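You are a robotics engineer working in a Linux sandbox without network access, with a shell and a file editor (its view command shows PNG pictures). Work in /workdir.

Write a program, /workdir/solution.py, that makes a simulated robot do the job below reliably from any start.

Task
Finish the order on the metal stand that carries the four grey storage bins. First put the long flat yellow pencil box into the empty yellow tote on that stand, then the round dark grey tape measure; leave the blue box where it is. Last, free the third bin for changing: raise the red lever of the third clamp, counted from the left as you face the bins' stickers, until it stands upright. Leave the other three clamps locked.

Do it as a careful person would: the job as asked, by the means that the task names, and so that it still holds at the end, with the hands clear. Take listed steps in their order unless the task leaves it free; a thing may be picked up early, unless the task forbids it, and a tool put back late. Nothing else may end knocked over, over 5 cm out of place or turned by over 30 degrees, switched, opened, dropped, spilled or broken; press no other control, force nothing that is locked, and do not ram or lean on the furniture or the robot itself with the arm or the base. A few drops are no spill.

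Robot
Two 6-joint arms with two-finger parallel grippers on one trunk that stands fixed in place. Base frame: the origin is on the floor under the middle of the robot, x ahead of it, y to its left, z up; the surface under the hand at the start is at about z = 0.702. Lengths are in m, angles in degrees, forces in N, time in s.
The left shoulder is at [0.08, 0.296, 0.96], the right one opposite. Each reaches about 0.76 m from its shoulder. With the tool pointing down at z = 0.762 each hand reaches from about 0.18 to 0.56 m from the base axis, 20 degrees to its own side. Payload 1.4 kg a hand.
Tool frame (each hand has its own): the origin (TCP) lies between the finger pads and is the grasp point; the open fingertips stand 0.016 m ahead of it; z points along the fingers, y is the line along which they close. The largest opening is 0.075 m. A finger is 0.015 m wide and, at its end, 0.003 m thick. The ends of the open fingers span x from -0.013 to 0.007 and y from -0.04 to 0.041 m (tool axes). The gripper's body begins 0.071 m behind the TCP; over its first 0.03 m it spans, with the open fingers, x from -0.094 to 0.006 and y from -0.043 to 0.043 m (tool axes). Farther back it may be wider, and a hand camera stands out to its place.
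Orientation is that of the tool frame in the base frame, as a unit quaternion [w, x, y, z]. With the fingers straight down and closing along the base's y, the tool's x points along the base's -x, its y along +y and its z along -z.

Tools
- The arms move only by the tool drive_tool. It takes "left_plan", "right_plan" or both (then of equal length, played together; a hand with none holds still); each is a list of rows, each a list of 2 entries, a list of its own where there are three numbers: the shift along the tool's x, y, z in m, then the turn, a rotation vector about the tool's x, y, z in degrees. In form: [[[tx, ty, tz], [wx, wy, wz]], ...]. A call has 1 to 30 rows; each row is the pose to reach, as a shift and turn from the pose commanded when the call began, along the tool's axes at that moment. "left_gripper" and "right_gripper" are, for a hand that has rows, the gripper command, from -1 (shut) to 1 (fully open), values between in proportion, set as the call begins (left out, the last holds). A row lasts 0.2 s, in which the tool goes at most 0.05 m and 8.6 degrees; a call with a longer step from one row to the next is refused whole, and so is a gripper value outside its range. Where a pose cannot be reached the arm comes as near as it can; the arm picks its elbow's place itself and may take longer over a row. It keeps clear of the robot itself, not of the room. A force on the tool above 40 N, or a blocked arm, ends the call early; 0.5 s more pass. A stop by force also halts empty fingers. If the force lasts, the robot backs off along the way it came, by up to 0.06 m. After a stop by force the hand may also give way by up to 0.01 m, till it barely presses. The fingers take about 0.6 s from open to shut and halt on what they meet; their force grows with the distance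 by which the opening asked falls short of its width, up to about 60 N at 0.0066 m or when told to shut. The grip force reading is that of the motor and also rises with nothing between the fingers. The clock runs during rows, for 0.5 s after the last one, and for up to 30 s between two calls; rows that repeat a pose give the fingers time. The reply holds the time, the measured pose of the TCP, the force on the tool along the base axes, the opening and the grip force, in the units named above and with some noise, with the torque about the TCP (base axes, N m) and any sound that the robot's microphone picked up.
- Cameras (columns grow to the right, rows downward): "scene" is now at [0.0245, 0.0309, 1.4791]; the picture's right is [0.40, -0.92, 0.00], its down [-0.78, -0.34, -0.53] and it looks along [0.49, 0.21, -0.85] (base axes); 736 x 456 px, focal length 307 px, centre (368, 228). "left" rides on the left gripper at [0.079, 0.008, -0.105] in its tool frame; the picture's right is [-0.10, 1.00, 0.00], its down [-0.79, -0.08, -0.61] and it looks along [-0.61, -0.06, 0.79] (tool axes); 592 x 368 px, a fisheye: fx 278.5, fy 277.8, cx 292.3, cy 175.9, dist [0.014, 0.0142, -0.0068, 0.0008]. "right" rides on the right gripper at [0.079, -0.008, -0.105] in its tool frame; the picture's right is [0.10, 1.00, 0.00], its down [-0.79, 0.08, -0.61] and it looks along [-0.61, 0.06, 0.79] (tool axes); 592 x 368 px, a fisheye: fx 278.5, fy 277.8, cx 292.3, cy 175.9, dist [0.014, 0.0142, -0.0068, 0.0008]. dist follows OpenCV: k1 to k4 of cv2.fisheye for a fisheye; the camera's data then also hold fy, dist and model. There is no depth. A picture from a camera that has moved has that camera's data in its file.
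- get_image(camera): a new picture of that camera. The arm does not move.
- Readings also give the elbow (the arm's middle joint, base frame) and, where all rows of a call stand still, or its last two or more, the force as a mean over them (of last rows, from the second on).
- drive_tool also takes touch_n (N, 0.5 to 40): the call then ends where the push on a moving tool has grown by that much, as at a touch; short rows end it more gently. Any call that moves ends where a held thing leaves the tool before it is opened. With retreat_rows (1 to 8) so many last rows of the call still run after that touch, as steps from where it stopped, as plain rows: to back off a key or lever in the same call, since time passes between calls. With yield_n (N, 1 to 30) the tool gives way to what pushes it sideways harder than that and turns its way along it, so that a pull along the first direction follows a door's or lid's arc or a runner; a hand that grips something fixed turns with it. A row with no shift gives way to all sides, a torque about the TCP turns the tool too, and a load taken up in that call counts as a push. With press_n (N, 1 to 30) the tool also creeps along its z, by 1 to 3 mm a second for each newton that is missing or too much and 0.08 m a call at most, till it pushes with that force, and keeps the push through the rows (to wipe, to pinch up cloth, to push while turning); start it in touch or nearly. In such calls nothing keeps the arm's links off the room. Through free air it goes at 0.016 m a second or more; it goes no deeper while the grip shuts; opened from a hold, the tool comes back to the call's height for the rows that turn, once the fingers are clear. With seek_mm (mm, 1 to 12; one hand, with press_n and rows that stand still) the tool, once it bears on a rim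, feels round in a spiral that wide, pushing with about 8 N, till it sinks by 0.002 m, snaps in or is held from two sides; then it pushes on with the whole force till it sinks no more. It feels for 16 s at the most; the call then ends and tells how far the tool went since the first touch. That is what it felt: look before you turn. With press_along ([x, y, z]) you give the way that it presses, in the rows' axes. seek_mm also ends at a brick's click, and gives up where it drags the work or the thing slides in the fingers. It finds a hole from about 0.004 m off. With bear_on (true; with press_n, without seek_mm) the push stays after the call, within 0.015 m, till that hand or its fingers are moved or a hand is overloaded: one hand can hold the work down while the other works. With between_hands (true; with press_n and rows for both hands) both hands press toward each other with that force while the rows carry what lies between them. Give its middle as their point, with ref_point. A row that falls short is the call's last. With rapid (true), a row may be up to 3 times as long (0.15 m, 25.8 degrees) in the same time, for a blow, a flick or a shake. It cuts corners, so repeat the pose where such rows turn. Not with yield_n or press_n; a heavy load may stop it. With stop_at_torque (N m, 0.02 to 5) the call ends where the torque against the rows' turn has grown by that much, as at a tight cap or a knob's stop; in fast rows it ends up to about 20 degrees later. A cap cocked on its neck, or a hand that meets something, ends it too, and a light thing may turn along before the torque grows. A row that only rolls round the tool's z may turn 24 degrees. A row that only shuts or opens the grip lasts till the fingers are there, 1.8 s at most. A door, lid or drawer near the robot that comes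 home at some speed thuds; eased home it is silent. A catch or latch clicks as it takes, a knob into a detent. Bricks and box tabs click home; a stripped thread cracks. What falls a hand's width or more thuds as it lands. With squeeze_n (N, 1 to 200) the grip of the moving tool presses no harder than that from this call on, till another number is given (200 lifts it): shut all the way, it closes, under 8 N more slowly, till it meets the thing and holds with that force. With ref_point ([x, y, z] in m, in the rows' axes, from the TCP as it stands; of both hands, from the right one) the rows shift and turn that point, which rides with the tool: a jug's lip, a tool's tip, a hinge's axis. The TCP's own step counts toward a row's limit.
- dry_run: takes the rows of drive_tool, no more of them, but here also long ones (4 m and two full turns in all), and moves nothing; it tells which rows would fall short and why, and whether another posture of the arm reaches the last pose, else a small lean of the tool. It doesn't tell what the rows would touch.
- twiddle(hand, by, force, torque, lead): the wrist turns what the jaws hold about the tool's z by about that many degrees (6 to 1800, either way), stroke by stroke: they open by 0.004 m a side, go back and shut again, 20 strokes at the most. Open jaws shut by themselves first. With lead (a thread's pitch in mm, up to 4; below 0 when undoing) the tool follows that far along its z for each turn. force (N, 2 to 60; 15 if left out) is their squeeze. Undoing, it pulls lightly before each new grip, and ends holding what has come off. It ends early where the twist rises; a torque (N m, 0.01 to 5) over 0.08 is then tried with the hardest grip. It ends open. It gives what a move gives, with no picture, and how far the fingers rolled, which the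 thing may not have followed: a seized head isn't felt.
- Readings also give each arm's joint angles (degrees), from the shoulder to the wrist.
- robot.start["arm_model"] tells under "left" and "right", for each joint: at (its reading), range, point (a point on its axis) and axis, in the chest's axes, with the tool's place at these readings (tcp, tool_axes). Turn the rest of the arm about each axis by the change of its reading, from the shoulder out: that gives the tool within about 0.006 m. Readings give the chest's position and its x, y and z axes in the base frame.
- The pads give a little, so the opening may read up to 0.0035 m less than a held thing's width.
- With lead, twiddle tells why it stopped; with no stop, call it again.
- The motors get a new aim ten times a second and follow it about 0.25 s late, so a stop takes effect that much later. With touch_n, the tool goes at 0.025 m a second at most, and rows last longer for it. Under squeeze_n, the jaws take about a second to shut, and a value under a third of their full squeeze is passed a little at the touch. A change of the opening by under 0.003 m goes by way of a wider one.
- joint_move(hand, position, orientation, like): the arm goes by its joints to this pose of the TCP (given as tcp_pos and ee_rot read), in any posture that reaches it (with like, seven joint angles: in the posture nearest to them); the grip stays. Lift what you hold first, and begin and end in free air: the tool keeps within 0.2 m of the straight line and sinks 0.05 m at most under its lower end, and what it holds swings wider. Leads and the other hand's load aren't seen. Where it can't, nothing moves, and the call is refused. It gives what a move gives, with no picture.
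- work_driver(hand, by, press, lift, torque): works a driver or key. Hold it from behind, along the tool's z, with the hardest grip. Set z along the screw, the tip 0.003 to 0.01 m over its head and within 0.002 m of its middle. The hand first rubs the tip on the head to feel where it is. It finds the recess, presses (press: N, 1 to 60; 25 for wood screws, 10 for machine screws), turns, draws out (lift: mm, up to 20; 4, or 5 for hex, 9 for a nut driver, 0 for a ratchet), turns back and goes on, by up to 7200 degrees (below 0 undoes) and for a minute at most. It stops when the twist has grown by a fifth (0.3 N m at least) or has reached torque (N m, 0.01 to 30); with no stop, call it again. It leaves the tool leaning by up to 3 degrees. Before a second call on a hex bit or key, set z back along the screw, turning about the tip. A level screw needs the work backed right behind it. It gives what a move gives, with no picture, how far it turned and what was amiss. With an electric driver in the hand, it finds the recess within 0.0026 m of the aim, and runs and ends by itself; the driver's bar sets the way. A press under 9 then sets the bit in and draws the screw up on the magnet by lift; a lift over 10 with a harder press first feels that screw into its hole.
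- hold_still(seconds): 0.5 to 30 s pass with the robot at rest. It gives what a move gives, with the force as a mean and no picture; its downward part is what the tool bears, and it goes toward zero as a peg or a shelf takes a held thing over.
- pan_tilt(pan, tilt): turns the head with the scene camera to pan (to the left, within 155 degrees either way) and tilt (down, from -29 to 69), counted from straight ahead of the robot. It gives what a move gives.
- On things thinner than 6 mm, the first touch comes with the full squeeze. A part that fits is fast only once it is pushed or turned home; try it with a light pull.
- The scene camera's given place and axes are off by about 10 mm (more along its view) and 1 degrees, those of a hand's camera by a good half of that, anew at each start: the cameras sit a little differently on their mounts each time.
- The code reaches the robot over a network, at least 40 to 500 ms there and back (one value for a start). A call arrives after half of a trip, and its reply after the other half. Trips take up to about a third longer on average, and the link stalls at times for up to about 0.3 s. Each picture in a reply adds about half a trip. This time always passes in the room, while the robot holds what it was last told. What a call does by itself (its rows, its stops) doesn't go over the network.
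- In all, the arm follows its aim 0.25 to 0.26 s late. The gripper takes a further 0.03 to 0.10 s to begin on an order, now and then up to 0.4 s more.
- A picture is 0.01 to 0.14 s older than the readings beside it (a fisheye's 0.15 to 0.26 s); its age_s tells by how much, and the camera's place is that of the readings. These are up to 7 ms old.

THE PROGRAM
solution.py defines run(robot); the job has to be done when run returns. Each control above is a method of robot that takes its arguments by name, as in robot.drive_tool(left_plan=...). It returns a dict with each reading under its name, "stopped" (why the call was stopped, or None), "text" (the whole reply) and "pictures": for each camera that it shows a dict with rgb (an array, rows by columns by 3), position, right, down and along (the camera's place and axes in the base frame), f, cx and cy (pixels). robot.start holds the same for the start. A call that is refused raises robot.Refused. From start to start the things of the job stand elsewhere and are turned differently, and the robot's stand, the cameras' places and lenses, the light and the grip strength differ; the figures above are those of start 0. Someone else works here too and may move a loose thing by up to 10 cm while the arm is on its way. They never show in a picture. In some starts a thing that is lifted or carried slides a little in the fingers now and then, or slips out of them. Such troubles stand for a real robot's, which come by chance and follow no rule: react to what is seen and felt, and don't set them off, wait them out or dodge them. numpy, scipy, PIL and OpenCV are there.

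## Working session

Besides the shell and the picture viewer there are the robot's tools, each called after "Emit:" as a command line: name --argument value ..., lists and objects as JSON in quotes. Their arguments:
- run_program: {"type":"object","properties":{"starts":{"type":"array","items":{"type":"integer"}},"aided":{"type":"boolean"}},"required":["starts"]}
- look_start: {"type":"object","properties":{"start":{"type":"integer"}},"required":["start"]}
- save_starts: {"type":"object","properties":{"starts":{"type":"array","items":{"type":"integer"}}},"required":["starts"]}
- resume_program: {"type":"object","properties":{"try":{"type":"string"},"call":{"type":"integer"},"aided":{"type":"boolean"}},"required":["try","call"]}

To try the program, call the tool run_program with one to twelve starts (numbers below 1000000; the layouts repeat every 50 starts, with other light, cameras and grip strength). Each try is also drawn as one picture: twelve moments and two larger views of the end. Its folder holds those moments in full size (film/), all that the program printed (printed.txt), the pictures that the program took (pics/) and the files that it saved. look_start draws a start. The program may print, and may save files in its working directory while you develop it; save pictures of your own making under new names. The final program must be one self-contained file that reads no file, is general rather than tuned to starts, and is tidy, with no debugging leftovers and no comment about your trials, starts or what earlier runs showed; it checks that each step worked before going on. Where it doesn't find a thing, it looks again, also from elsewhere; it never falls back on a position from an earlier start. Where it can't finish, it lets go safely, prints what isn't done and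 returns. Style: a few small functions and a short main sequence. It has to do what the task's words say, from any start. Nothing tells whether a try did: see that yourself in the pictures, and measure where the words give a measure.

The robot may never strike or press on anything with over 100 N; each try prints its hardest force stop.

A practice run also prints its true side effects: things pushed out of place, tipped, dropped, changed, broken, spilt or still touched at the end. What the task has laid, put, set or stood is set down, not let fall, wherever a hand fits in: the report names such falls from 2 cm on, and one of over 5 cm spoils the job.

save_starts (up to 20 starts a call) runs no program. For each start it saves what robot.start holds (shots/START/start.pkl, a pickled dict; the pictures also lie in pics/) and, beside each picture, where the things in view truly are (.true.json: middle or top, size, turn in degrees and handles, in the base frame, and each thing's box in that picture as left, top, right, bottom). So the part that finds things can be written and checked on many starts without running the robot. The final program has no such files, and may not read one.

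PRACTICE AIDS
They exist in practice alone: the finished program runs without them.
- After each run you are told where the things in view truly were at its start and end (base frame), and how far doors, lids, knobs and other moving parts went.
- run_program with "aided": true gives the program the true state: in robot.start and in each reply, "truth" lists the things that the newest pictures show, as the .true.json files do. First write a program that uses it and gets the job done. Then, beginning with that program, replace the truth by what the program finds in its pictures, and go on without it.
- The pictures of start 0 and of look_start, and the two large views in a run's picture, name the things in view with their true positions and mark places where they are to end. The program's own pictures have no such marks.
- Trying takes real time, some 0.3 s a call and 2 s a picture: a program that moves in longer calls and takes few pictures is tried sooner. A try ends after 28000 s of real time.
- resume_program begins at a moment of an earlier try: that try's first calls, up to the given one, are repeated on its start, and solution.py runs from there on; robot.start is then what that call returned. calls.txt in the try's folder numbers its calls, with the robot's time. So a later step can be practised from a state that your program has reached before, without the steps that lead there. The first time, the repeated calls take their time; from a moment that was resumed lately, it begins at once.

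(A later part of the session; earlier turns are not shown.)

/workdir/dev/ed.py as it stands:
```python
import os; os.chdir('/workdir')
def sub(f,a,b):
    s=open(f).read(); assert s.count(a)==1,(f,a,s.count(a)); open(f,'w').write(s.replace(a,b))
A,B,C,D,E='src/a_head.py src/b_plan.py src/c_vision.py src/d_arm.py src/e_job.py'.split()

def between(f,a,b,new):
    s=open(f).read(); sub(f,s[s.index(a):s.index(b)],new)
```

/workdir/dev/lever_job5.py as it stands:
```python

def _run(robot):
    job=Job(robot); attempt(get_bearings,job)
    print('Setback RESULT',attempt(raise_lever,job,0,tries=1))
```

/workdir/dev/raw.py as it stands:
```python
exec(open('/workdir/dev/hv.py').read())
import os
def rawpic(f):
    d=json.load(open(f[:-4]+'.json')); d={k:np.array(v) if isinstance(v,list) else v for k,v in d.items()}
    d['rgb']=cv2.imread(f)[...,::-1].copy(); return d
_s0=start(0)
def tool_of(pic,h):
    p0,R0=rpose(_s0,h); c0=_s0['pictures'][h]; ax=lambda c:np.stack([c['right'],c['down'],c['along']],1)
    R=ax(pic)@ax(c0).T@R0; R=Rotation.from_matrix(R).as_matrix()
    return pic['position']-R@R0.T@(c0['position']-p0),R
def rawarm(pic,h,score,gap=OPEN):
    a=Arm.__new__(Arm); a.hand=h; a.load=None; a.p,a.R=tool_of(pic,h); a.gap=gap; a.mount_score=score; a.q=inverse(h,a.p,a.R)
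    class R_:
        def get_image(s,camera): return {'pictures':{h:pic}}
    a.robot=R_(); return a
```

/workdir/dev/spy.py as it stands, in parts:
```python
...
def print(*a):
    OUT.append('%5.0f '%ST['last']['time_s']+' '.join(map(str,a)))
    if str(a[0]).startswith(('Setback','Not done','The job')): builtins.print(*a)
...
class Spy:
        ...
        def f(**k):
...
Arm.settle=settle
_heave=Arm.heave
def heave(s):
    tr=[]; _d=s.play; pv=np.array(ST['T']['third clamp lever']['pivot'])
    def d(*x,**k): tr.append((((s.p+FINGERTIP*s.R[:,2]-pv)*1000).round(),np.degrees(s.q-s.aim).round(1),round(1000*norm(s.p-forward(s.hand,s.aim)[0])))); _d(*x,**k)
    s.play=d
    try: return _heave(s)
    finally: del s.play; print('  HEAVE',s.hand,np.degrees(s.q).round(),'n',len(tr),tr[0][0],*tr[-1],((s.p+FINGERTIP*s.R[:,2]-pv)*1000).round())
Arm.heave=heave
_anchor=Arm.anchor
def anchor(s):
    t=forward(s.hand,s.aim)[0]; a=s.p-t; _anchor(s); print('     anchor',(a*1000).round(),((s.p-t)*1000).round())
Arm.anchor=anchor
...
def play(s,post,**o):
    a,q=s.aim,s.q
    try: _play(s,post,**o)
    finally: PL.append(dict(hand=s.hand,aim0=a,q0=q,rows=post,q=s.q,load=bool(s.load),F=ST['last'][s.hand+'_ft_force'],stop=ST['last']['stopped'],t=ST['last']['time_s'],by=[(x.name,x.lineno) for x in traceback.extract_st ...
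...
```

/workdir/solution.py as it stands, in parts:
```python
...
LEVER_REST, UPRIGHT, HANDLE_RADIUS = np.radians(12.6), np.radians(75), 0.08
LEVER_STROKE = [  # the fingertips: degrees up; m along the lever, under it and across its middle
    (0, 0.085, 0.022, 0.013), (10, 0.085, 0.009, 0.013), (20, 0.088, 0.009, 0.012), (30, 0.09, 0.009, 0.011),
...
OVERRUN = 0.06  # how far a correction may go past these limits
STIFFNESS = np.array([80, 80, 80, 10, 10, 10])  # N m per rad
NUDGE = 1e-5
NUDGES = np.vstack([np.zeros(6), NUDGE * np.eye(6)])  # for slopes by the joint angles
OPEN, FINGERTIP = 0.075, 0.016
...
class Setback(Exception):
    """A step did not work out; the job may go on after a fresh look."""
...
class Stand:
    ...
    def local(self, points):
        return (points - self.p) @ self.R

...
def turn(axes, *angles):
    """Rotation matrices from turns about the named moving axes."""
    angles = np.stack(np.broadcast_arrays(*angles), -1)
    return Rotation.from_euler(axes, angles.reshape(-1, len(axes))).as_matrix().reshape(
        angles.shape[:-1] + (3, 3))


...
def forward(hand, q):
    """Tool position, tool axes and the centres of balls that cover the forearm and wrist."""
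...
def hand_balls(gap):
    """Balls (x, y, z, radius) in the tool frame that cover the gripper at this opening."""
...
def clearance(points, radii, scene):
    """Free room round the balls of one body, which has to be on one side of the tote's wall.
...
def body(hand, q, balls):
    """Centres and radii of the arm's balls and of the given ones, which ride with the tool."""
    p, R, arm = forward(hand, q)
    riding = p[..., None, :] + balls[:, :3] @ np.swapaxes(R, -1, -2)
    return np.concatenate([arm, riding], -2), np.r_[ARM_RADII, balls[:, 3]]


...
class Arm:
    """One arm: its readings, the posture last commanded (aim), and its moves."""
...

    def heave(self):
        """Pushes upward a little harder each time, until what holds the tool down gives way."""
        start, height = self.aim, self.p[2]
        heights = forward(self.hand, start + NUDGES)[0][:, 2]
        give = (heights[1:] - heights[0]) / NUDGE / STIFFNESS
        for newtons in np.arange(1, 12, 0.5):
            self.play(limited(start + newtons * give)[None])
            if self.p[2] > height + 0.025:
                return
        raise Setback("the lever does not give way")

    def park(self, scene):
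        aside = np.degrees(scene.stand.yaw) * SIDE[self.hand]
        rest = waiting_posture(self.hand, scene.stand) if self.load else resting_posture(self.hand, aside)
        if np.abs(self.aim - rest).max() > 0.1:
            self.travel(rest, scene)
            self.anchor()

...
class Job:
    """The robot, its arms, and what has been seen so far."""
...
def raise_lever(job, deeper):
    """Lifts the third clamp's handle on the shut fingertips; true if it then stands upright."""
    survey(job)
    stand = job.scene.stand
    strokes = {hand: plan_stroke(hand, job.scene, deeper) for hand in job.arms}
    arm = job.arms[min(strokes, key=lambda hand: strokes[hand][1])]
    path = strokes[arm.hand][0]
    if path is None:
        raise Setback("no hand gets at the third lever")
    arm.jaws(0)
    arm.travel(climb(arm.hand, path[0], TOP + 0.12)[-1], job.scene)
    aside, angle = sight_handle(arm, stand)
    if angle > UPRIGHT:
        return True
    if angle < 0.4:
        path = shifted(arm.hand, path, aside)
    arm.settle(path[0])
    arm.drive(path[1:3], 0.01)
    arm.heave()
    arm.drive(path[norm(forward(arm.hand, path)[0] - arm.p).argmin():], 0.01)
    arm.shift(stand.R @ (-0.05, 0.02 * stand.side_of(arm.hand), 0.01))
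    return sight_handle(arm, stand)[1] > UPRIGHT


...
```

Emit:
resume_program --try "044_start238" --call 164 --aided true

```text
start 238: the program ran to its end; ended at 262 s after 13 calls; force stops 0; side effects: none; picture: runs/054_start238/film.png
truly, at the start (base frame, m): pencil box middle [0.573, -0.133, 0.714], turned 93.0 degrees; spare tote middle [0.52, 0.254, 0.822], turned -90.0 degrees; tape measure middle [0.529, 0.065, 0.735], turned -63.0 degrees; third clamp lever middle [0.64, -0.072, 0.743], turned to -0.0 degrees (shut 0.0, open 100.0); stationery box middle [0.47, -0.276, 0.724], turned -90.0 degrees; fourth clamp lever middle [0.64, -0.556, 0.743], turned to -0.0 degrees (shut 0.0, open 100.0); third clamp plunger middle [0.747, -0.072, 0.73], slid to 0.0004 (shut -0.001, open 0.024)
truly, at the end (base frame, m): pencil box middle [0.535, 0.239, 0.718], turned 14.0 degrees; spare tote middle [0.52, 0.254, 0.822], turned -90.0 degrees; tape measure middle [0.447, 0.285, 0.739], turned -17.0 degrees; third clamp lever middle [0.723, -0.072, 0.787], turned to 99.3 degrees (shut 0.0, open 100.0); third clamp plunger middle [0.725, -0.072, 0.73], slid to 0.0218 (shut -0.001, open 0.024); third clamp tip middle [0.772, -0.072, 0.73], slid to -0.0 (shut 0.0, open 0.005); stationery box middle [0.47, -0.276, 0.724], turned -90.0 degrees; cotton pad box middle [0.935, -0.012, 0.81], turned -88.0 degrees; tissue box middle [0.945, -0.157, 0.807], turned -97.0 degrees
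truly, parts that move: third clamp lever turns from 0 (shut) to 100 (open) degrees: -0 at the start, -0 to 99.3 on the way, 99.3 at the end; fourth clamp lever turns from 0 (shut) to 100 (open) degrees: -0 at the start, -0 to -0 on the way, -0 at the end; third clamp plunger slides from -1 (shut) to 24 (open) mm: 0.4 at the start, 0.4 to 21.8 on the way, 21.8 at the end; third clamp tip slides from 0 (shut) to 5 (open) mm: 2 at the start, -0 to 2 on the way, -0 at the end
```

```bash
cd /workdir && cat runs/054_*/out.txt | cut -c1-260
```

```text
  240      anchor [ 0. -0.  0.] [-0.  0. -0.]
  242   gap 0.0 grip 12.0 z 1.044 lag [ 0.  0. -0.]
  251      anchor [ 4. -2.  6.] [ 3. -2.  5.]
  254      settle _run 2/-3 0/0
  256 press tip [-81.   9.  -1.] lag [-10.  -5. -28.] dq [ 0.   0.9  0.4  4.3 -0.3  0.1] F [1.1, -0.2, -0.3] 0.0
  262 None tip [-76.  12. 103.] lag [-6. -3. 75.] dq [ -0.  -14.9   7.6   7.2  -0.1   0.3] F [2.7, 1.6, -3.2] 99.3
```

```bash
cd /workdir && cp -r src /tmp/src_heave && cat > /tmp/e.py <<'EOF'
exec(open('/workdir/dev/ed.py').read())
between(D,'    def heave(self):','    def park(self','''    def heave(self, way):
        """Pushes this way with a force that grows slowly, and follows on as the obstacle yields."""
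        start, along = self.p, way @ forward(self.hand, self.aim)[1]
        self.play(np.tile(self.aim, (25, 1)), press_n=LEVER_FORCE, press_along=along.tolist())
        self.aim = self.q
        if (self.p - start) @ way < 0.025:
            raise Setback("the lever does not give way")

''')
sub(A,'STIFFNESS = np.array([80, 80, 80, 10, 10, 10])  # N m per rad\n','')
sub(A,'LEVER_STROKE = [','LEVER_FORCE = 12  # N\nLEVER_STROKE = [')
sub(E,'arm.heave()','arm.heave(turn("ZY", stand.yaw, 2 * LEVER_REST) @ Z)')
between('dev/spy.py','_heave=Arm.heave','_anchor=Arm.anchor','''_heave=Arm.heave
def heave(s,w):
    sc=ST['job'].scene; f=lambda:((sc.stand.local(s.p+FINGERTIP*s.R[:,2])*1000).round(),np.degrees(s.q).round(),'room %.0f'%(1000*clearance(*body(s.hand,s.q,hand_balls(0)[[0,1,2,3,4,8,9,13,14]]),sc).min()))
    a=f()
    try: return _heave(s,w)
    finally: s.robot.get_image(camera=s.hand); print('  HEAVE',s.hand[0],*a,'->',*f(),ST['T']['third clamp lever']['now'])
Arm.heave=heave
_ji=Job.__init__
def ji(s,r): ST['job']=s; _ji(s,r)
Job.__init__=ji
''')
EOF
python /tmp/e.py; grep -n "NUDGE" src/*.py; cat src/[a-e]_*.py dev/spy.py dev/lever_job5.py > solution.py
```

```text
src/a_head.py:42:NUDGE = 1e-5
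src/a_head.py:43:NUDGES = np.vstack([np.zeros(6), NUDGE * np.eye(6)])  # for slopes by the joint angles
src/b_plan.py:65:        lack = np.maximum(ROOM + 0.01 - travel_room(hand, q + NUDGES[:, None], balls, scene), 0)
src/b_plan.py:68:        slope = (near[1:] - near[0]).T / NUDGE - 2 * weight * np.diff(steps, axis=0)
```

Emit:
resume_program --try "044_start238" --call 164 --aided true

```text
start 238: the program ran to its end; ended at 300 s after 39 calls; force stops 0; side effects: none; picture: runs/055_start238/film.png
truly, at the start (base frame, m): pencil box middle [0.573, -0.133, 0.714], turned 93.0 degrees; spare tote middle [0.52, 0.254, 0.822], turned -90.0 degrees; tape measure middle [0.529, 0.065, 0.735], turned -63.0 degrees; third clamp lever middle [0.64, -0.072, 0.743], turned to -0.0 degrees (shut 0.0, open 100.0); stationery box middle [0.47, -0.276, 0.724], turned -90.0 degrees; fourth clamp lever middle [0.64, -0.556, 0.743], turned to -0.0 degrees (shut 0.0, open 100.0); third clamp plunger middle [0.747, -0.072, 0.73], slid to 0.0004 (shut -0.001, open 0.024)
truly, at the end (base frame, m): pencil box middle [0.535, 0.239, 0.718], turned 14.0 degrees; spare tote middle [0.52, 0.254, 0.822], turned -90.0 degrees; tape measure middle [0.447, 0.285, 0.739], turned -17.0 degrees; third clamp lever middle [0.723, -0.072, 0.788], turned to 99.1 degrees (shut 0.0, open 100.0); third clamp plunger middle [0.725, -0.072, 0.73], slid to 0.0217 (shut -0.001, open 0.024); third clamp tip middle [0.772, -0.072, 0.73], slid to -0.0 (shut 0.0, open 0.005); stationery box middle [0.47, -0.276, 0.724], turned -90.0 degrees; cotton pad box middle [0.935, -0.012, 0.81], turned -88.0 degrees; tissue box middle [0.945, -0.157, 0.807], turned -97.0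 degrees
truly, parts that move: third clamp lever turns from 0 (shut) to 100 (open) degrees: -0 at the start, -0 to 99.1 on the way, 99.1 at the end; fourth clamp lever turns from 0 (shut) to 100 (open) degrees: -0 at the start, -0 to -0 on the way, -0 at the end; third clamp plunger slides from -1 (shut) to 24 (open) mm: 0.4 at the start, 0.4 to 21.7 on the way, 21.7 at the end; second clamp lever turns from 0 (shut) to 100 (open) degrees: -0 at the start, -0 to -0 on the way, -0 at the end; second clamp plunger slides from -1 (shut) to 24 (open) mm: 0.4 at the start, 0.4 to 0.4 on the way, 0.4 at the end; second clamp tip slides from 0 (shut) to 5 (open) mm: 2 at the start, 2 to 2 on the way, 2 at the end; third clamp tip slides from 0 (shut) to 5 (open) mm: 2 at the start, -0 to 2 on the way, -0 at the end
Setback RESULT True
```

Emit:
run_program --starts '[224,235,244,204,233,241,246,202]' --aided true

```text
start 224: the program crashed; ended at 24 s after 16 calls; force stops 0; side effects: none; picture: runs/056_start224/film.png
truly, at the start (base frame, m): pencil box middle [0.478, -0.353, 0.714], turned -8.0 degrees; spare tote middle [0.507, 0.064, 0.822], turned -20.0 degrees; tape measure middle [0.54, -0.22, 0.735], turned 152.0 degrees; stationery box middle [0.52, -0.468, 0.724], turned -90.0 degrees; fourth clamp lever middle [0.69, -0.556, 0.743], turned to -0.0 degrees (shut 0.0, open 100.0); second clamp lever middle [0.69, 0.404, 0.743], turned to -0.0 degrees (shut 0.0, open 100.0)
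truly, at the end (base frame, m): pencil box middle [0.478, -0.353, 0.714], turned -8.0 degrees; spare tote middle [0.507, 0.064, 0.822], turned -20.0 degrees; tape measure middle [0.54, -0.22, 0.735], turned 152.0 degrees
truly, parts that move: fourth clamp lever turns from 0 (shut) to 100 (open) degrees: -0 at the start, -0 to -0 on the way, -0 at the end; second clamp lever turns from 0 (shut) to 100 (open) degrees: -0 at the start, -0 to -0 on the way, -0 at the end
Traceback (most recent call last):
  File "solution.py", line 1425, in run
    _run1(real)
    ~~~~~^^^^^^
  File "solution.py", line 1415, in run
    try: _run(Spy(real))
         ~~~~^^^^^^^^^^^
  File "solution.py", line 1439, in _run
    job=Job(robot); attempt(get_bearings,job)
                    ~~~~~~~^^^^^^^^^^^^^^^^^^
  File "solution.py", line 1085, in attempt
    if step(*arguments):
       ~~~~^^^^^^^^^^^^
  File "solution.py", line 1100, in get_bearings
    job.head_mount, job.scene.stand = calibrate_head(views)
                                      ~~~~~~~~~~~~~~^^^^^^^
  File "solution.py", line 1436, in calibrate_head
    m,s=_cal(v); print('CAL',len(v),s and ((s.p-ST['T']['third clamp lever']['pivot'])*1000).round(1),s and round(np.degrees(s.yaw),2)); return m,s
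                                                ~~~~~~~^^^^^^^^^^^^^^^^^^^^^
KeyError: 'third clamp lever'

start 235: the program ran to its end; ended at 52 s after 28 calls; force stops 0; side effects: none; picture: runs/056_start235/film.png
truly, at the start (base frame, m): pencil box middle [0.599, -0.062, 0.714], turned 179.0 degrees; spare tote middle [0.617, 0.15, 0.822], turned 96.0 degrees; tape measure middle [0.488, -0.138, 0.735], turned 167.0 degrees; third clamp lever middle [0.69, -0.022, 0.743], turned to -0.0 degrees (shut 0.0, open 100.0); stationery box middle [0.52, -0.267, 0.724], turned -90.0 degrees; fourth clamp lever middle [0.69, -0.506, 0.743], turned to -0.0 degrees (shut 0.0, open 100.0); second clamp lever middle [0.69, 0.454, 0.743], turned to -0.0 degrees (shut 0.0, open 100.0)
truly, at the end (base frame, m): pencil box middle [0.602, -0.061, 0.714], turned 179.0 degrees; spare tote middle [0.617, 0.15, 0.822], turned 96.0 degrees; tape measure middle [0.488, -0.138, 0.735], turned 167.0 degrees; third clamp lever middle [0.69, -0.022, 0.743], turned to -0.0 degrees (shut 0.0, open 100.0); third clamp plunger middle [0.797, -0.022, 0.73], slid to 0.0004 (shut -0.001, open 0.024); third clamp tip middle [0.841, -0.022, 0.73], slid to 0.002 (shut 0.0, open 0.005); cotton pad box middle [0.985, 0.038, 0.81], turned -88.0 degrees; tissue box middle [0.995, -0.107, 0.808], turned -97.0 degrees; stationery box middle [0.52, -0.267, 0.724], turned -90.0 degrees; storage bin middle [1.151, -0.022, 0.849], turned -90.0 degrees
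truly, parts that move: third clamp lever turns from 0 (shut) to 100 (open) degrees: -0 at the start, -0 to -0 on the way, -0 at the end; fourth clamp lever turns from 0 (shut) to 100 (open) degrees: -0 at the start, -0 to -0 on the way, -0 at the end; second clamp lever turns from 0 (shut) to 100 (open) degrees: -0 at the start, -0 to -0 on the way, -0 at the end; third clamp tip slides from 0 (shut) to 5 (open) mm: 2 at the start, 2 to 2 on the way, 2 at the end; third clamp plunger slides from -1 (shut) to 24 (open) mm: 0.4 at the start, 0.4 to 0.4 on the way, 0.4 at the end
Setback RESULT False

start 244: the program ran to its end; ended at 144 s after 63 calls; force stops 0; side effects: none; picture: runs/056_start244/film.png
truly, at the start (base frame, m): pencil box middle [0.349, -0.465, 0.714], turned 109.0 degrees; spare tote middle [0.556, -0.099, 0.822], turned -23.0 degrees; tape measure middle [0.3, -0.245, 0.735], turned 76.0 degrees; third clamp lever middle [0.436, -0.468, 0.743], turned to -0.0 degrees (shut 0.0, open 100.0); stationery box middle [0.167, -0.498, 0.724], turned -135.0 degrees; third clamp plunger middle [0.512, -0.544, 0.73], slid to 0.0004 (shut -0.001, open 0.024); third clamp tip middle [0.544, -0.575, 0.73], slid to 0.002 (shut 0.0, open 0.005)
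truly, at the end (base frame, m): pencil box middle [0.349, -0.465, 0.714], turned 109.0 degrees; spare tote middle [0.556, -0.099, 0.822], turned -23.0 degrees; tape measure middle [0.3, -0.245, 0.735], turned 76.0 degrees; third clamp lever middle [0.495, -0.527, 0.787], turned to 99.2 degrees (shut 0.0, open 100.0); third clamp plunger middle [0.497, -0.529, 0.73], slid to 0.0217 (shut -0.001, open 0.024); third clamp tip middle [0.53, -0.562, 0.73], slid to -0.0 (shut 0.0, open 0.005); stationery box middle [0.167, -0.498, 0.724], turned -135.0 degrees; cotton pad box middle [0.688, -0.635, 0.81], turned -133.0 degrees; tissue box middle [0.592, -0.744, 0.807], turned -142.0 degrees
truly, parts that move: third clamp lever turns from 0 (shut) to 100 (open) degrees: -0 at the start, -0 to 99.2 on the way, 99.2 at the end; third clamp plunger slides from -1 (shut) to 24 (open) mm: 0.4 at the start, 0.4 to 21.7 on the way, 21.7 at the end; third clamp tip slides from 0 (shut) to 5 (open) mm: 2 at the start, -0 to 2.1 on the way, -0 at the end; fourth clamp lever turns from 0 (shut) to 100 (open) degrees: -0 at the start, -0 to -0 on the way, -0 at the end; fourth clamp plunger slides from -1 (shut) to 24 (open) mm: 0.4 at the start, 0.4 to 0.4 on the way, 0.4 at the end; fourth clamp tip slides from 0 (shut) to 5 (open) mm: 2 at the start, 2 to 2 on the way, 2 at the end; second clamp lever turns from 0 (shut) to 100 (open) degrees: -0 at the start, -0 to -0 on the way, -0 at the end; second clamp plunger slides from -1 (shut) to 24 (open) mm: 0.4 at the start, 0.4 to 0.4 on the way, 0.4 at the end
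Setback RESULT True

start 204: the program ran to its end; ended at 54 s after 31 calls; force stops 0; side effects: none; picture: runs/056_start204/film.png
truly, at the start (base frame, m): pencil box middle [0.529, -0.245, 0.714], turned -174.0 degrees; spare tote middle [0.523, 0.088, 0.822], turned 85.0 degrees; tape measure middle [0.484, -0.12, 0.735], turned -159.0 degrees; third clamp lever middle [0.69, -0.072, 0.743], turned to -0.0 degrees (shut 0.0, open 100.0); stationery box middle [0.52, -0.418, 0.724], turned -90.0 degrees; second clamp lever middle [0.69, 0.404, 0.743], turned to -0.0 degrees (shut 0.0, open 100.0); fourth clamp lever middle [0.69, -0.556, 0.743], turned to -0.0 degrees (shut 0.0, open 100.0); second clamp plunger middle [0.797, 0.404, 0.73], slid to 0.0004 (shut -0.001, open 0.024)
truly, at the end (base frame, m): pencil box middle [0.529, -0.245, 0.714], turned -174.0 degrees; spare tote middle [0.523, 0.088, 0.822], turned 85.0 degrees; tape measure middle [0.484, -0.12, 0.735], turned -159.0 degrees; third clamp lever middle [0.773, -0.072, 0.787], turned to 99.2 degrees (shut 0.0, open 100.0); third clamp plunger middle [0.775, -0.072, 0.73], slid to 0.0217 (shut -0.001, open 0.024); third clamp tip middle [0.822, -0.072, 0.73], slid to -0.0 (shut 0.0, open 0.005); cotton pad box middle [0.985, -0.012, 0.81], turned -88.0 degrees; tissue box middle [0.995, -0.157, 0.807], turned -97.0 degrees
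truly, parts that move: third clamp lever turns from 0 (shut) to 100 (open) degrees: -0 at the start, -0 to 99.2 on the way, 99.2 at the end; second clamp lever turns from 0 (shut) to 100 (open) degrees: -0 at the start, -0 to -0 on the way, -0 at the end; fourth clamp lever turns from 0 (shut) to 100 (open) degrees: -0 at the start, -0 to -0 on the way, -0 at the end; second clamp plunger slides from -1 (shut) to 24 (open) mm: 0.4 at the start, 0.4 to 0.4 on the way, 0.4 at the end; third clamp plunger slides from -1 (shut) to 24 (open) mm: 0.4 at the start, 0.4 to 21.7 on the way, 21.7 at the end; third clamp tip slides from 0 (shut) to 5 (open) mm: 2 at the start, -0 to 2 on the way, -0 at the end
Setback RESULT True

start 233: the program ran to its end; ended at 55 s after 30 calls; force stops 0; side effects: none; picture: runs/056_start233/film.png
truly, at the start (base frame, m): pencil box middle [0.455, -0.167, 0.714], turned -47.0 degrees; spare tote middle [0.488, 0.163, 0.822], turned 96.0 degrees; tape measure middle [0.493, -0.03, 0.735], turned 34.0 degrees; third clamp lever middle [0.64, -0.022, 0.743], turned to -0.0 degrees (shut 0.0, open 100.0); stationery box middle [0.545, -0.32, 0.724], turned -90.0 degrees; fourth clamp lever middle [0.64, -0.506, 0.743], turned to -0.0 degrees (shut 0.0, open 100.0)
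truly, at the end (base frame, m): pencil box middle [0.455, -0.167, 0.714], turned -47.0 degrees; spare tote middle [0.488, 0.163, 0.822], turned 96.0 degrees; tape measure middle [0.493, -0.03, 0.735], turned 34.0 degrees; third clamp lever middle [0.723, -0.022, 0.787], turned to 99.2 degrees (shut 0.0, open 100.0); third clamp plunger middle [0.725, -0.022, 0.73], slid to 0.0217 (shut -0.001, open 0.024); third clamp tip middle [0.772, -0.022, 0.73], slid to -0.0 (shut 0.0, open 0.005); stationery box middle [0.545, -0.32, 0.724], turned -90.0 degrees; cotton pad box middle [0.935, 0.038, 0.81], turned -88.0 degrees; tissue box middle [0.945, -0.107, 0.807], turned -97.0 degrees
truly, parts that move: third clamp lever turns from 0 (shut) to 100 (open) degrees: -0 at the start, -0 to 99.2 on the way, 99.2 at the end; fourth clamp lever turns from 0 (shut) to 100 (open) degrees: -0 at the start, -0 to -0 on the way, -0 at the end; third clamp plunger slides from -1 (shut) to 24 (open) mm: 0.4 at the start, 0.4 to 21.7 on the way, 21.7 at the end; third clamp tip slides from 0 (shut) to 5 (open) mm: 2 at the start, -0 to 2 on the way, -0 at the end
Setback RESULT True

start 241: the program ran to its end; ended at 57 s after 29 calls; force stops 0; side effects: none; picture: runs/056_start241/film.png
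truly, at the start (base frame, m): pencil box middle [0.397, -0.218, 0.714], turned -156.0 degrees; spare tote middle [0.471, 0.105, 0.822], turned -81.0 degrees; tape measure middle [0.377, -0.101, 0.735], turned 58.0 degrees; third clamp lever middle [0.59, -0.072, 0.743], turned to -0.0 degrees (shut 0.0, open 100.0); stationery box middle [0.372, -0.37, 0.724], turned -90.0 degrees; second clamp lever middle [0.59, 0.404, 0.743], turned to -0.0 degrees (shut 0.0, open 100.0); fourth clamp lever middle [0.59, -0.556, 0.743], turned to -0.0 degrees (shut 0.0, open 100.0); second clamp plunger middle [0.697, 0.404, 0.73], slid to 0.0004 (shut -0.001, open 0.024); second clamp tip middle [0.741, 0.404, 0.73], slid to 0.002 (shut 0.0, open 0.005); third clamp plunger middle [0.697, -0.072, 0.73], slid to 0.0004 (shut -0.001, open 0.024); fourth clamp plunger middle [0.697, -0.556, 0.73], slid to 0.0004 (shut -0.001, open 0.024); third clamp tip middle [0.741, -0.072, 0.73], slid to 0.002 (shut 0.0, open 0.005)
truly, at the end (base frame, m): pencil box middle [0.397, -0.218, 0.714], turned -156.0 degrees; spare tote middle [0.471, 0.105, 0.822], turned -81.0 degrees; tape measure middle [0.377, -0.101, 0.735], turned 58.0 degrees; third clamp lever middle [0.673, -0.072, 0.788], turned to 99.1 degrees (shut 0.0, open 100.0); third clamp plunger middle [0.675, -0.072, 0.73], slid to 0.0217 (shut -0.001, open 0.024); third clamp tip middle [0.722, -0.072, 0.73], slid to -0.0 (shut 0.0, open 0.005); cotton pad box middle [0.885, -0.012, 0.81], turned -88.0 degrees; tissue box middle [0.895, -0.157, 0.807], turned -97.0 degrees; stationery box middle [0.372, -0.37, 0.724], turned -90.0 degrees
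truly, parts that move: third clamp lever turns from 0 (shut) to 100 (open) degrees: -0 at the start, -0 to 99.1 on the way, 99.1 at the end; second clamp lever turns from 0 (shut) to 100 (open) degrees: -0 at the start, -0 to -0 on the way, -0 at the end; fourth clamp lever turns from 0 (shut) to 100 (open) degrees: -0 at the start, -0 to -0 on the way, -0 at the end; second clamp plunger slides from -1 (shut) to 24 (open) mm: 0.4 at the start, 0.4 to 0.4 on the way, 0.4 at the end; second clamp tip slides from 0 (shut) to 5 (open) mm: 2 at the start, 2 to 2 on the way, 2 at the end; third clamp plunger slides from -1 (shut) to 24 (open) mm: 0.4 at the start, 0.4 to 21.7 on the way, 21.7 at the end; fourth clamp plunger slides from -1 (shut) to 24 (open) mm: 0.4 at the start, 0.4 to 0.4 on the way, 0.4 at the end; third clamp tip slides from 0 (shut) to 5 (open) mm: 2 at the start, -0 to 2 on the way, -0 at the end
Setback RESULT True

start 246: the program ran to its end; ended at 65 s after 31 calls; force stops 0; side effects: none; picture: runs/056_start246/film.png
truly, at the start (base frame, m): pencil box middle [0.383, -0.164, 0.714], turned 6.0 degrees; spare tote middle [0.501, 0.243, 0.822], turned -109.0 degrees; tape measure middle [0.31, 0.021, 0.735], turned 168.0 degrees; third clamp lever middle [0.59, -0.072, 0.743], turned to -0.0 degrees (shut 0.0, open 100.0); stationery box middle [0.42, -0.333, 0.724], turned -90.0 degrees; fourth clamp lever middle [0.59, -0.556, 0.743], turned to -0.0 degrees (shut 0.0, open 100.0); third clamp plunger middle [0.697, -0.072, 0.73], slid to 0.0004 (shut -0.001, open 0.024); fourth clamp plunger middle [0.697, -0.556, 0.73], slid to 0.0004 (shut -0.001, open 0.024); third clamp tip middle [0.741, -0.072, 0.73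], slid to 0.002 (shut 0.0, open 0.005)
truly, at the end (base frame, m): pencil box middle [0.383, -0.164, 0.714], turned 6.0 degrees; spare tote middle [0.501, 0.243, 0.822], turned -109.0 degrees; tape measure middle [0.31, 0.021, 0.735], turned 168.0 degrees; third clamp lever middle [0.673, -0.072, 0.787], turned to 99.2 degrees (shut 0.0, open 100.0); third clamp plunger middle [0.675, -0.072, 0.73], slid to 0.0217 (shut -0.001, open 0.024); third clamp tip middle [0.722, -0.072, 0.73], slid to -0.0 (shut 0.0, open 0.005); cotton pad box middle [0.885, -0.012, 0.81], turned -88.0 degrees; tissue box middle [0.895, -0.157, 0.807], turned -97.0 degrees; stationery box middle [0.42, -0.333, 0.724], turned -90.0 degrees
truly, parts that move: third clamp lever turns from 0 (shut) to 100 (open) degrees: -0 at the start, -0 to 99.2 on the way, 99.2 at the end; fourth clamp lever turns from 0 (shut) to 100 (open) degrees: -0 at the start, -0 to -0 on the way, -0 at the end; third clamp plunger slides from -1 (shut) to 24 (open) mm: 0.4 at the start, 0.4 to 21.7 on the way, 21.7 at the end; fourth clamp plunger slides from -1 (shut) to 24 (open) mm: 0.4 at the start, 0.4 to 0.4 on the way, 0.4 at the end; third clamp tip slides from 0 (shut) to 5 (open) mm: 2 at the start, -0 to 2 on the way, -0 at the end
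Setback RESULT True

start 202: the program ran to its end; ended at 50 s after 31 calls; force stops 0; side effects: none; picture: runs/056_start202/film.png
truly, at the start (base frame, m): pencil box middle [0.615, -0.345, 0.714], turned 162.0 degrees; spare tote middle [0.536, 0.115, 0.822], turned 37.0 degrees; tape measure middle [0.495, -0.181, 0.735], turned 75.0 degrees; third clamp lever middle [0.69, -0.122, 0.743], turned to -0.0 degrees (shut 0.0, open 100.0); stationery box middle [0.52, -0.494, 0.724], turned -90.0 degrees; second clamp lever middle [0.69, 0.354, 0.743], turned to -0.0 degrees (shut 0.0, open 100.0); fourth clamp lever middle [0.69, -0.606, 0.743], turned to -0.0 degrees (shut 0.0, open 100.0); second clamp plunger middle [0.797, 0.354, 0.73], slid to 0.0004 (shut -0.001, open 0.024)
truly, at the end (base frame, m): pencil box middle [0.615, -0.345, 0.714], turned 162.0 degrees; spare tote middle [0.536, 0.115, 0.822], turned 37.0 degrees; tape measure middle [0.495, -0.181, 0.735], turned 75.0 degrees; third clamp lever middle [0.773, -0.122, 0.788], turned to 99.0 degrees (shut 0.0, open 100.0); third clamp plunger middle [0.775, -0.122, 0.73], slid to 0.0217 (shut -0.001, open 0.024); third clamp tip middle [0.822, -0.122, 0.73], slid to -0.0 (shut 0.0, open 0.005); cotton pad box middle [0.985, -0.062, 0.81], turned -88.0 degrees; tissue box middle [0.995, -0.207, 0.807], turned -97.0 degrees
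truly, parts that move: third clamp lever turns from 0 (shut) to 100 (open) degrees: -0 at the start, -0 to 99 on the way, 99 at the end; second clamp lever turns from 0 (shut) to 100 (open) degrees: -0 at the start, -0 to -0 on the way, -0 at the end; fourth clamp lever turns from 0 (shut) to 100 (open) degrees: -0 at the start, -0 to -0 on the way, -0 at the end; second clamp plunger slides from -1 (shut) to 24 (open) mm: 0.4 at the start, 0.4 to 0.4 on the way, 0.4 at the end; third clamp plunger slides from -1 (shut) to 24 (open) mm: 0.4 at the start, 0.4 to 21.7 on the way, 21.7 at the end; third clamp tip slides from 0 (shut) to 5 (open) mm: 2 at the start, -0 to 2 on the way, -0 at the end
Setback RESULT True
```

```bash
cd /workdir; grep -E "HANDLE|HEAVE|Setback|force|!" runs/05[56]_*/out.txt | sed 's/runs.//; s/.out.txt//; s/  */ /g' | cut -c1-260
```

```text
055_start238: 283 HANDLE [-4. 5. 4.] 7 true -0.0
055_start238: 296 HEAVE r [-94. 13. 5.] [ 26. 65. 105. -56. 8. -93.] room 78 -> [-57. 18. 86.] [ 24. 55. 101. -45. 10. -94.] room 95 99.1
055_start238: 300 HANDLE [ 95. -12. 71.] 85 true 99.1
055_start238: 300 Setback RESULT True
056_start202: 32 HANDLE [-2. 2. -1.] -2 true -0.0
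056_start202: 45 HEAVE r [-94. 5. -6.] [ 4. 74. 73. -20. 34. 69.] room 12 -> [-51. 12. 81.] [ 5. 71. 61. -9. 35. 70.] room 30 99.0
056_start202: 50 HANDLE [27. -3. 61.] 89 true 99.0
056_start202: 50 Setback RESULT True
056_start204: 36 HANDLE [ 2. -1. -2.] 0 true -0.0
056_start204: 49 HEAVE r [-90. 7. -4.] [ 13. 73. 81. -32. 43. -95.] room 42 -> [-50. 11. 81.] [ 13. 66. 72. -19. 44. -95.] room 28 99.2
056_start204: 54 HANDLE [113. 1. 54.] 100 true 99.2
056_start204: 54 Setback RESULT True
056_start233: 37 HANDLE [-3. 5. 1.] -1 true -0.0
056_start233: 50 HEAVE r [-90. 10. 3.] [ 12. 82. 60. -21. 53. 52.] room 43 -> [-50. 16. 94.] [12. 80. 45. -8. 55. 52.] room 80 99.2
056_start233: 55 HANDLE [ 20. -23. 53.] 106 true 99.2
056_start233: 55 Setback RESULT True
056_start235: 36 HANDLE [ 8. 9. 25.] 17 true -0.0
056_start235: 47 HEAVE r [-71. -5. 28.] [ 20. 68. 72. -17. 28. -76.] room 46 -> [-39. 19. 117.] [ 20. 67. 57. -3. 31. -76.] room 25 -0.0
056_start235: 52 HANDLE [ 6. 9. 20.] 13 true -0.0
056_start235: 52 Setback RESULT False
056_start241: 39 HANDLE [1. 1. 1.] 2 true -0.0
056_start241: 51 HEAVE r [-90. 7. -1.] [ 9. 69. 95. -45. 47. 56.] room 31 -> [-51. 13. 86.] [ 8. 61. 89. -35. 49. 56.] room 98 99.1
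056_start241: 56 HANDLE [ 27. -22. 60.] 107 true 99.1
056_start241: 56 Setback RESULT True
056_start244: 126 HANDLE [-5. 0. -8.] -10 true -0.0
056_start244: 138 HEAVE r [-94. 14. -1.] [ -2. 51. 147. -74. -31. -41.] room 26 -> [-54. 8. 84.] [ -7. 30. 146. -56. -30. -44.] room 75 99.2
056_start244: 144 HANDLE [ 3. -46. 49.] 109 true 99.2
056_start244: 144 Setback RESULT True
056_start246: 43 HANDLE [2. 0. 2.] 4 true -0.0
056_start246: 59 HEAVE r [-91. 12. 4.] [ 36. 63. 111. -59. -19. -82.] room 71 -> [-50. 11. 90.] [ 33. 52. 108. -49. -17. -83.] room 91 99.2
056_start246: 64 HANDLE [ 86. -19. 69.] 94 true 99.2
056_start246: 64 Setback RESULT True
```

```bash
cd /workdir && for s in 230 236; do cat runs/044_start$s/printed.txt | cut -c1-200; ls runs/044_start$s; done; cut -c1-150 runs/044_start236/calls.txt | grep -n -i -E "stop|block|short" | head; head -5 runs/044_start236/calls.txt | cut -c1-200; cat dev/hands.py dev/t21.py
```

```text
Setback: the pencil box slipped out of the fingers
The job is done.
calls.txt
film
film.png
pics
printed.txt
solution.py
Setback: the pencil box slipped out of the fingers
Setback: the right arm fell short
Setback: stopped in row 1 (right hand): the arm was blocked; the commanded pose is now the measured one
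The job is done.
calls.txt
film
film.png
pics
printed.txt
solution.py
1 5.0 s drive_tool
2 6.1 s joint_move
3 11.1 s drive_tool
4 12.1 s joint_move
5 14.3 s pan_tilt
import glob,cv2,numpy as np,sys
ims=[]
for r in sys.argv[1:]:
    for f in sorted(glob.glob(f'/workdir/runs/{r}/pics/*t.png'))[2:]:
        im=cv2.resize(cv2.imread(f),(213,133),interpolation=cv2.INTER_AREA); cv2.putText(im,r[-3:]+' '+f.split('/')[-1][:5],(4,14),0,.45,(0,255,255)); ims.append(im)
    while len(ims)%6: ims.append(0*ims[0])
cv2.imwrite('/tmp/a.png',np.vstack([np.hstack(ims[i:i+6]) for i in range(0,len(ims),6)]))
exec(open('/workdir/dev/raw.py').read())
import sys,glob
d=sys.argv[1]+'/pics/'
fs=sorted(glob.glob(d+'*_scene.png'))
views=[View(rawpic(f)) for f in fs[1:7]]
m,stand=calibrate_head(views)
last=None; ims=[]
for f in fs[7:]:
    v=View(rawpic(f),m); ts=find_things(v,stand,[TOTE,BLUE,TAPE]); t=ts.get(TAPE)
    if t and t.share>0.55 and (last is None or norm(t.p-last.p)>0.008):
        last=t
        print(f[-13:],t.p.round(3),np.degrees(t.yaw).round(),t.tipped,round(t.share,2))
        im=cv2.imread(f)[150:330,250:570]; cv2.putText(im,f[-13:-10],(4,14),0,.5,(255,255,255)); ims.append(im)
        pickle.dump((stand.p,stand.yaw,{k:(x.p,x.R,x.half) for k,x in ts.items()}),open('/tmp/sc_%s.pkl'%f[-13:-10],'wb'))
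ims=ims[:20]
while len(ims)%4: ims.append(0*ims[0])
cv2.imwrite('/tmp/a.png',np.vstack([np.hstack(ims[i:i+4]) for i in range(0,len(ims),4)]))
print(' '.join(f.split('/')[-1][:5] for f in sorted(glob.glob(d+'*t.png'))))
```

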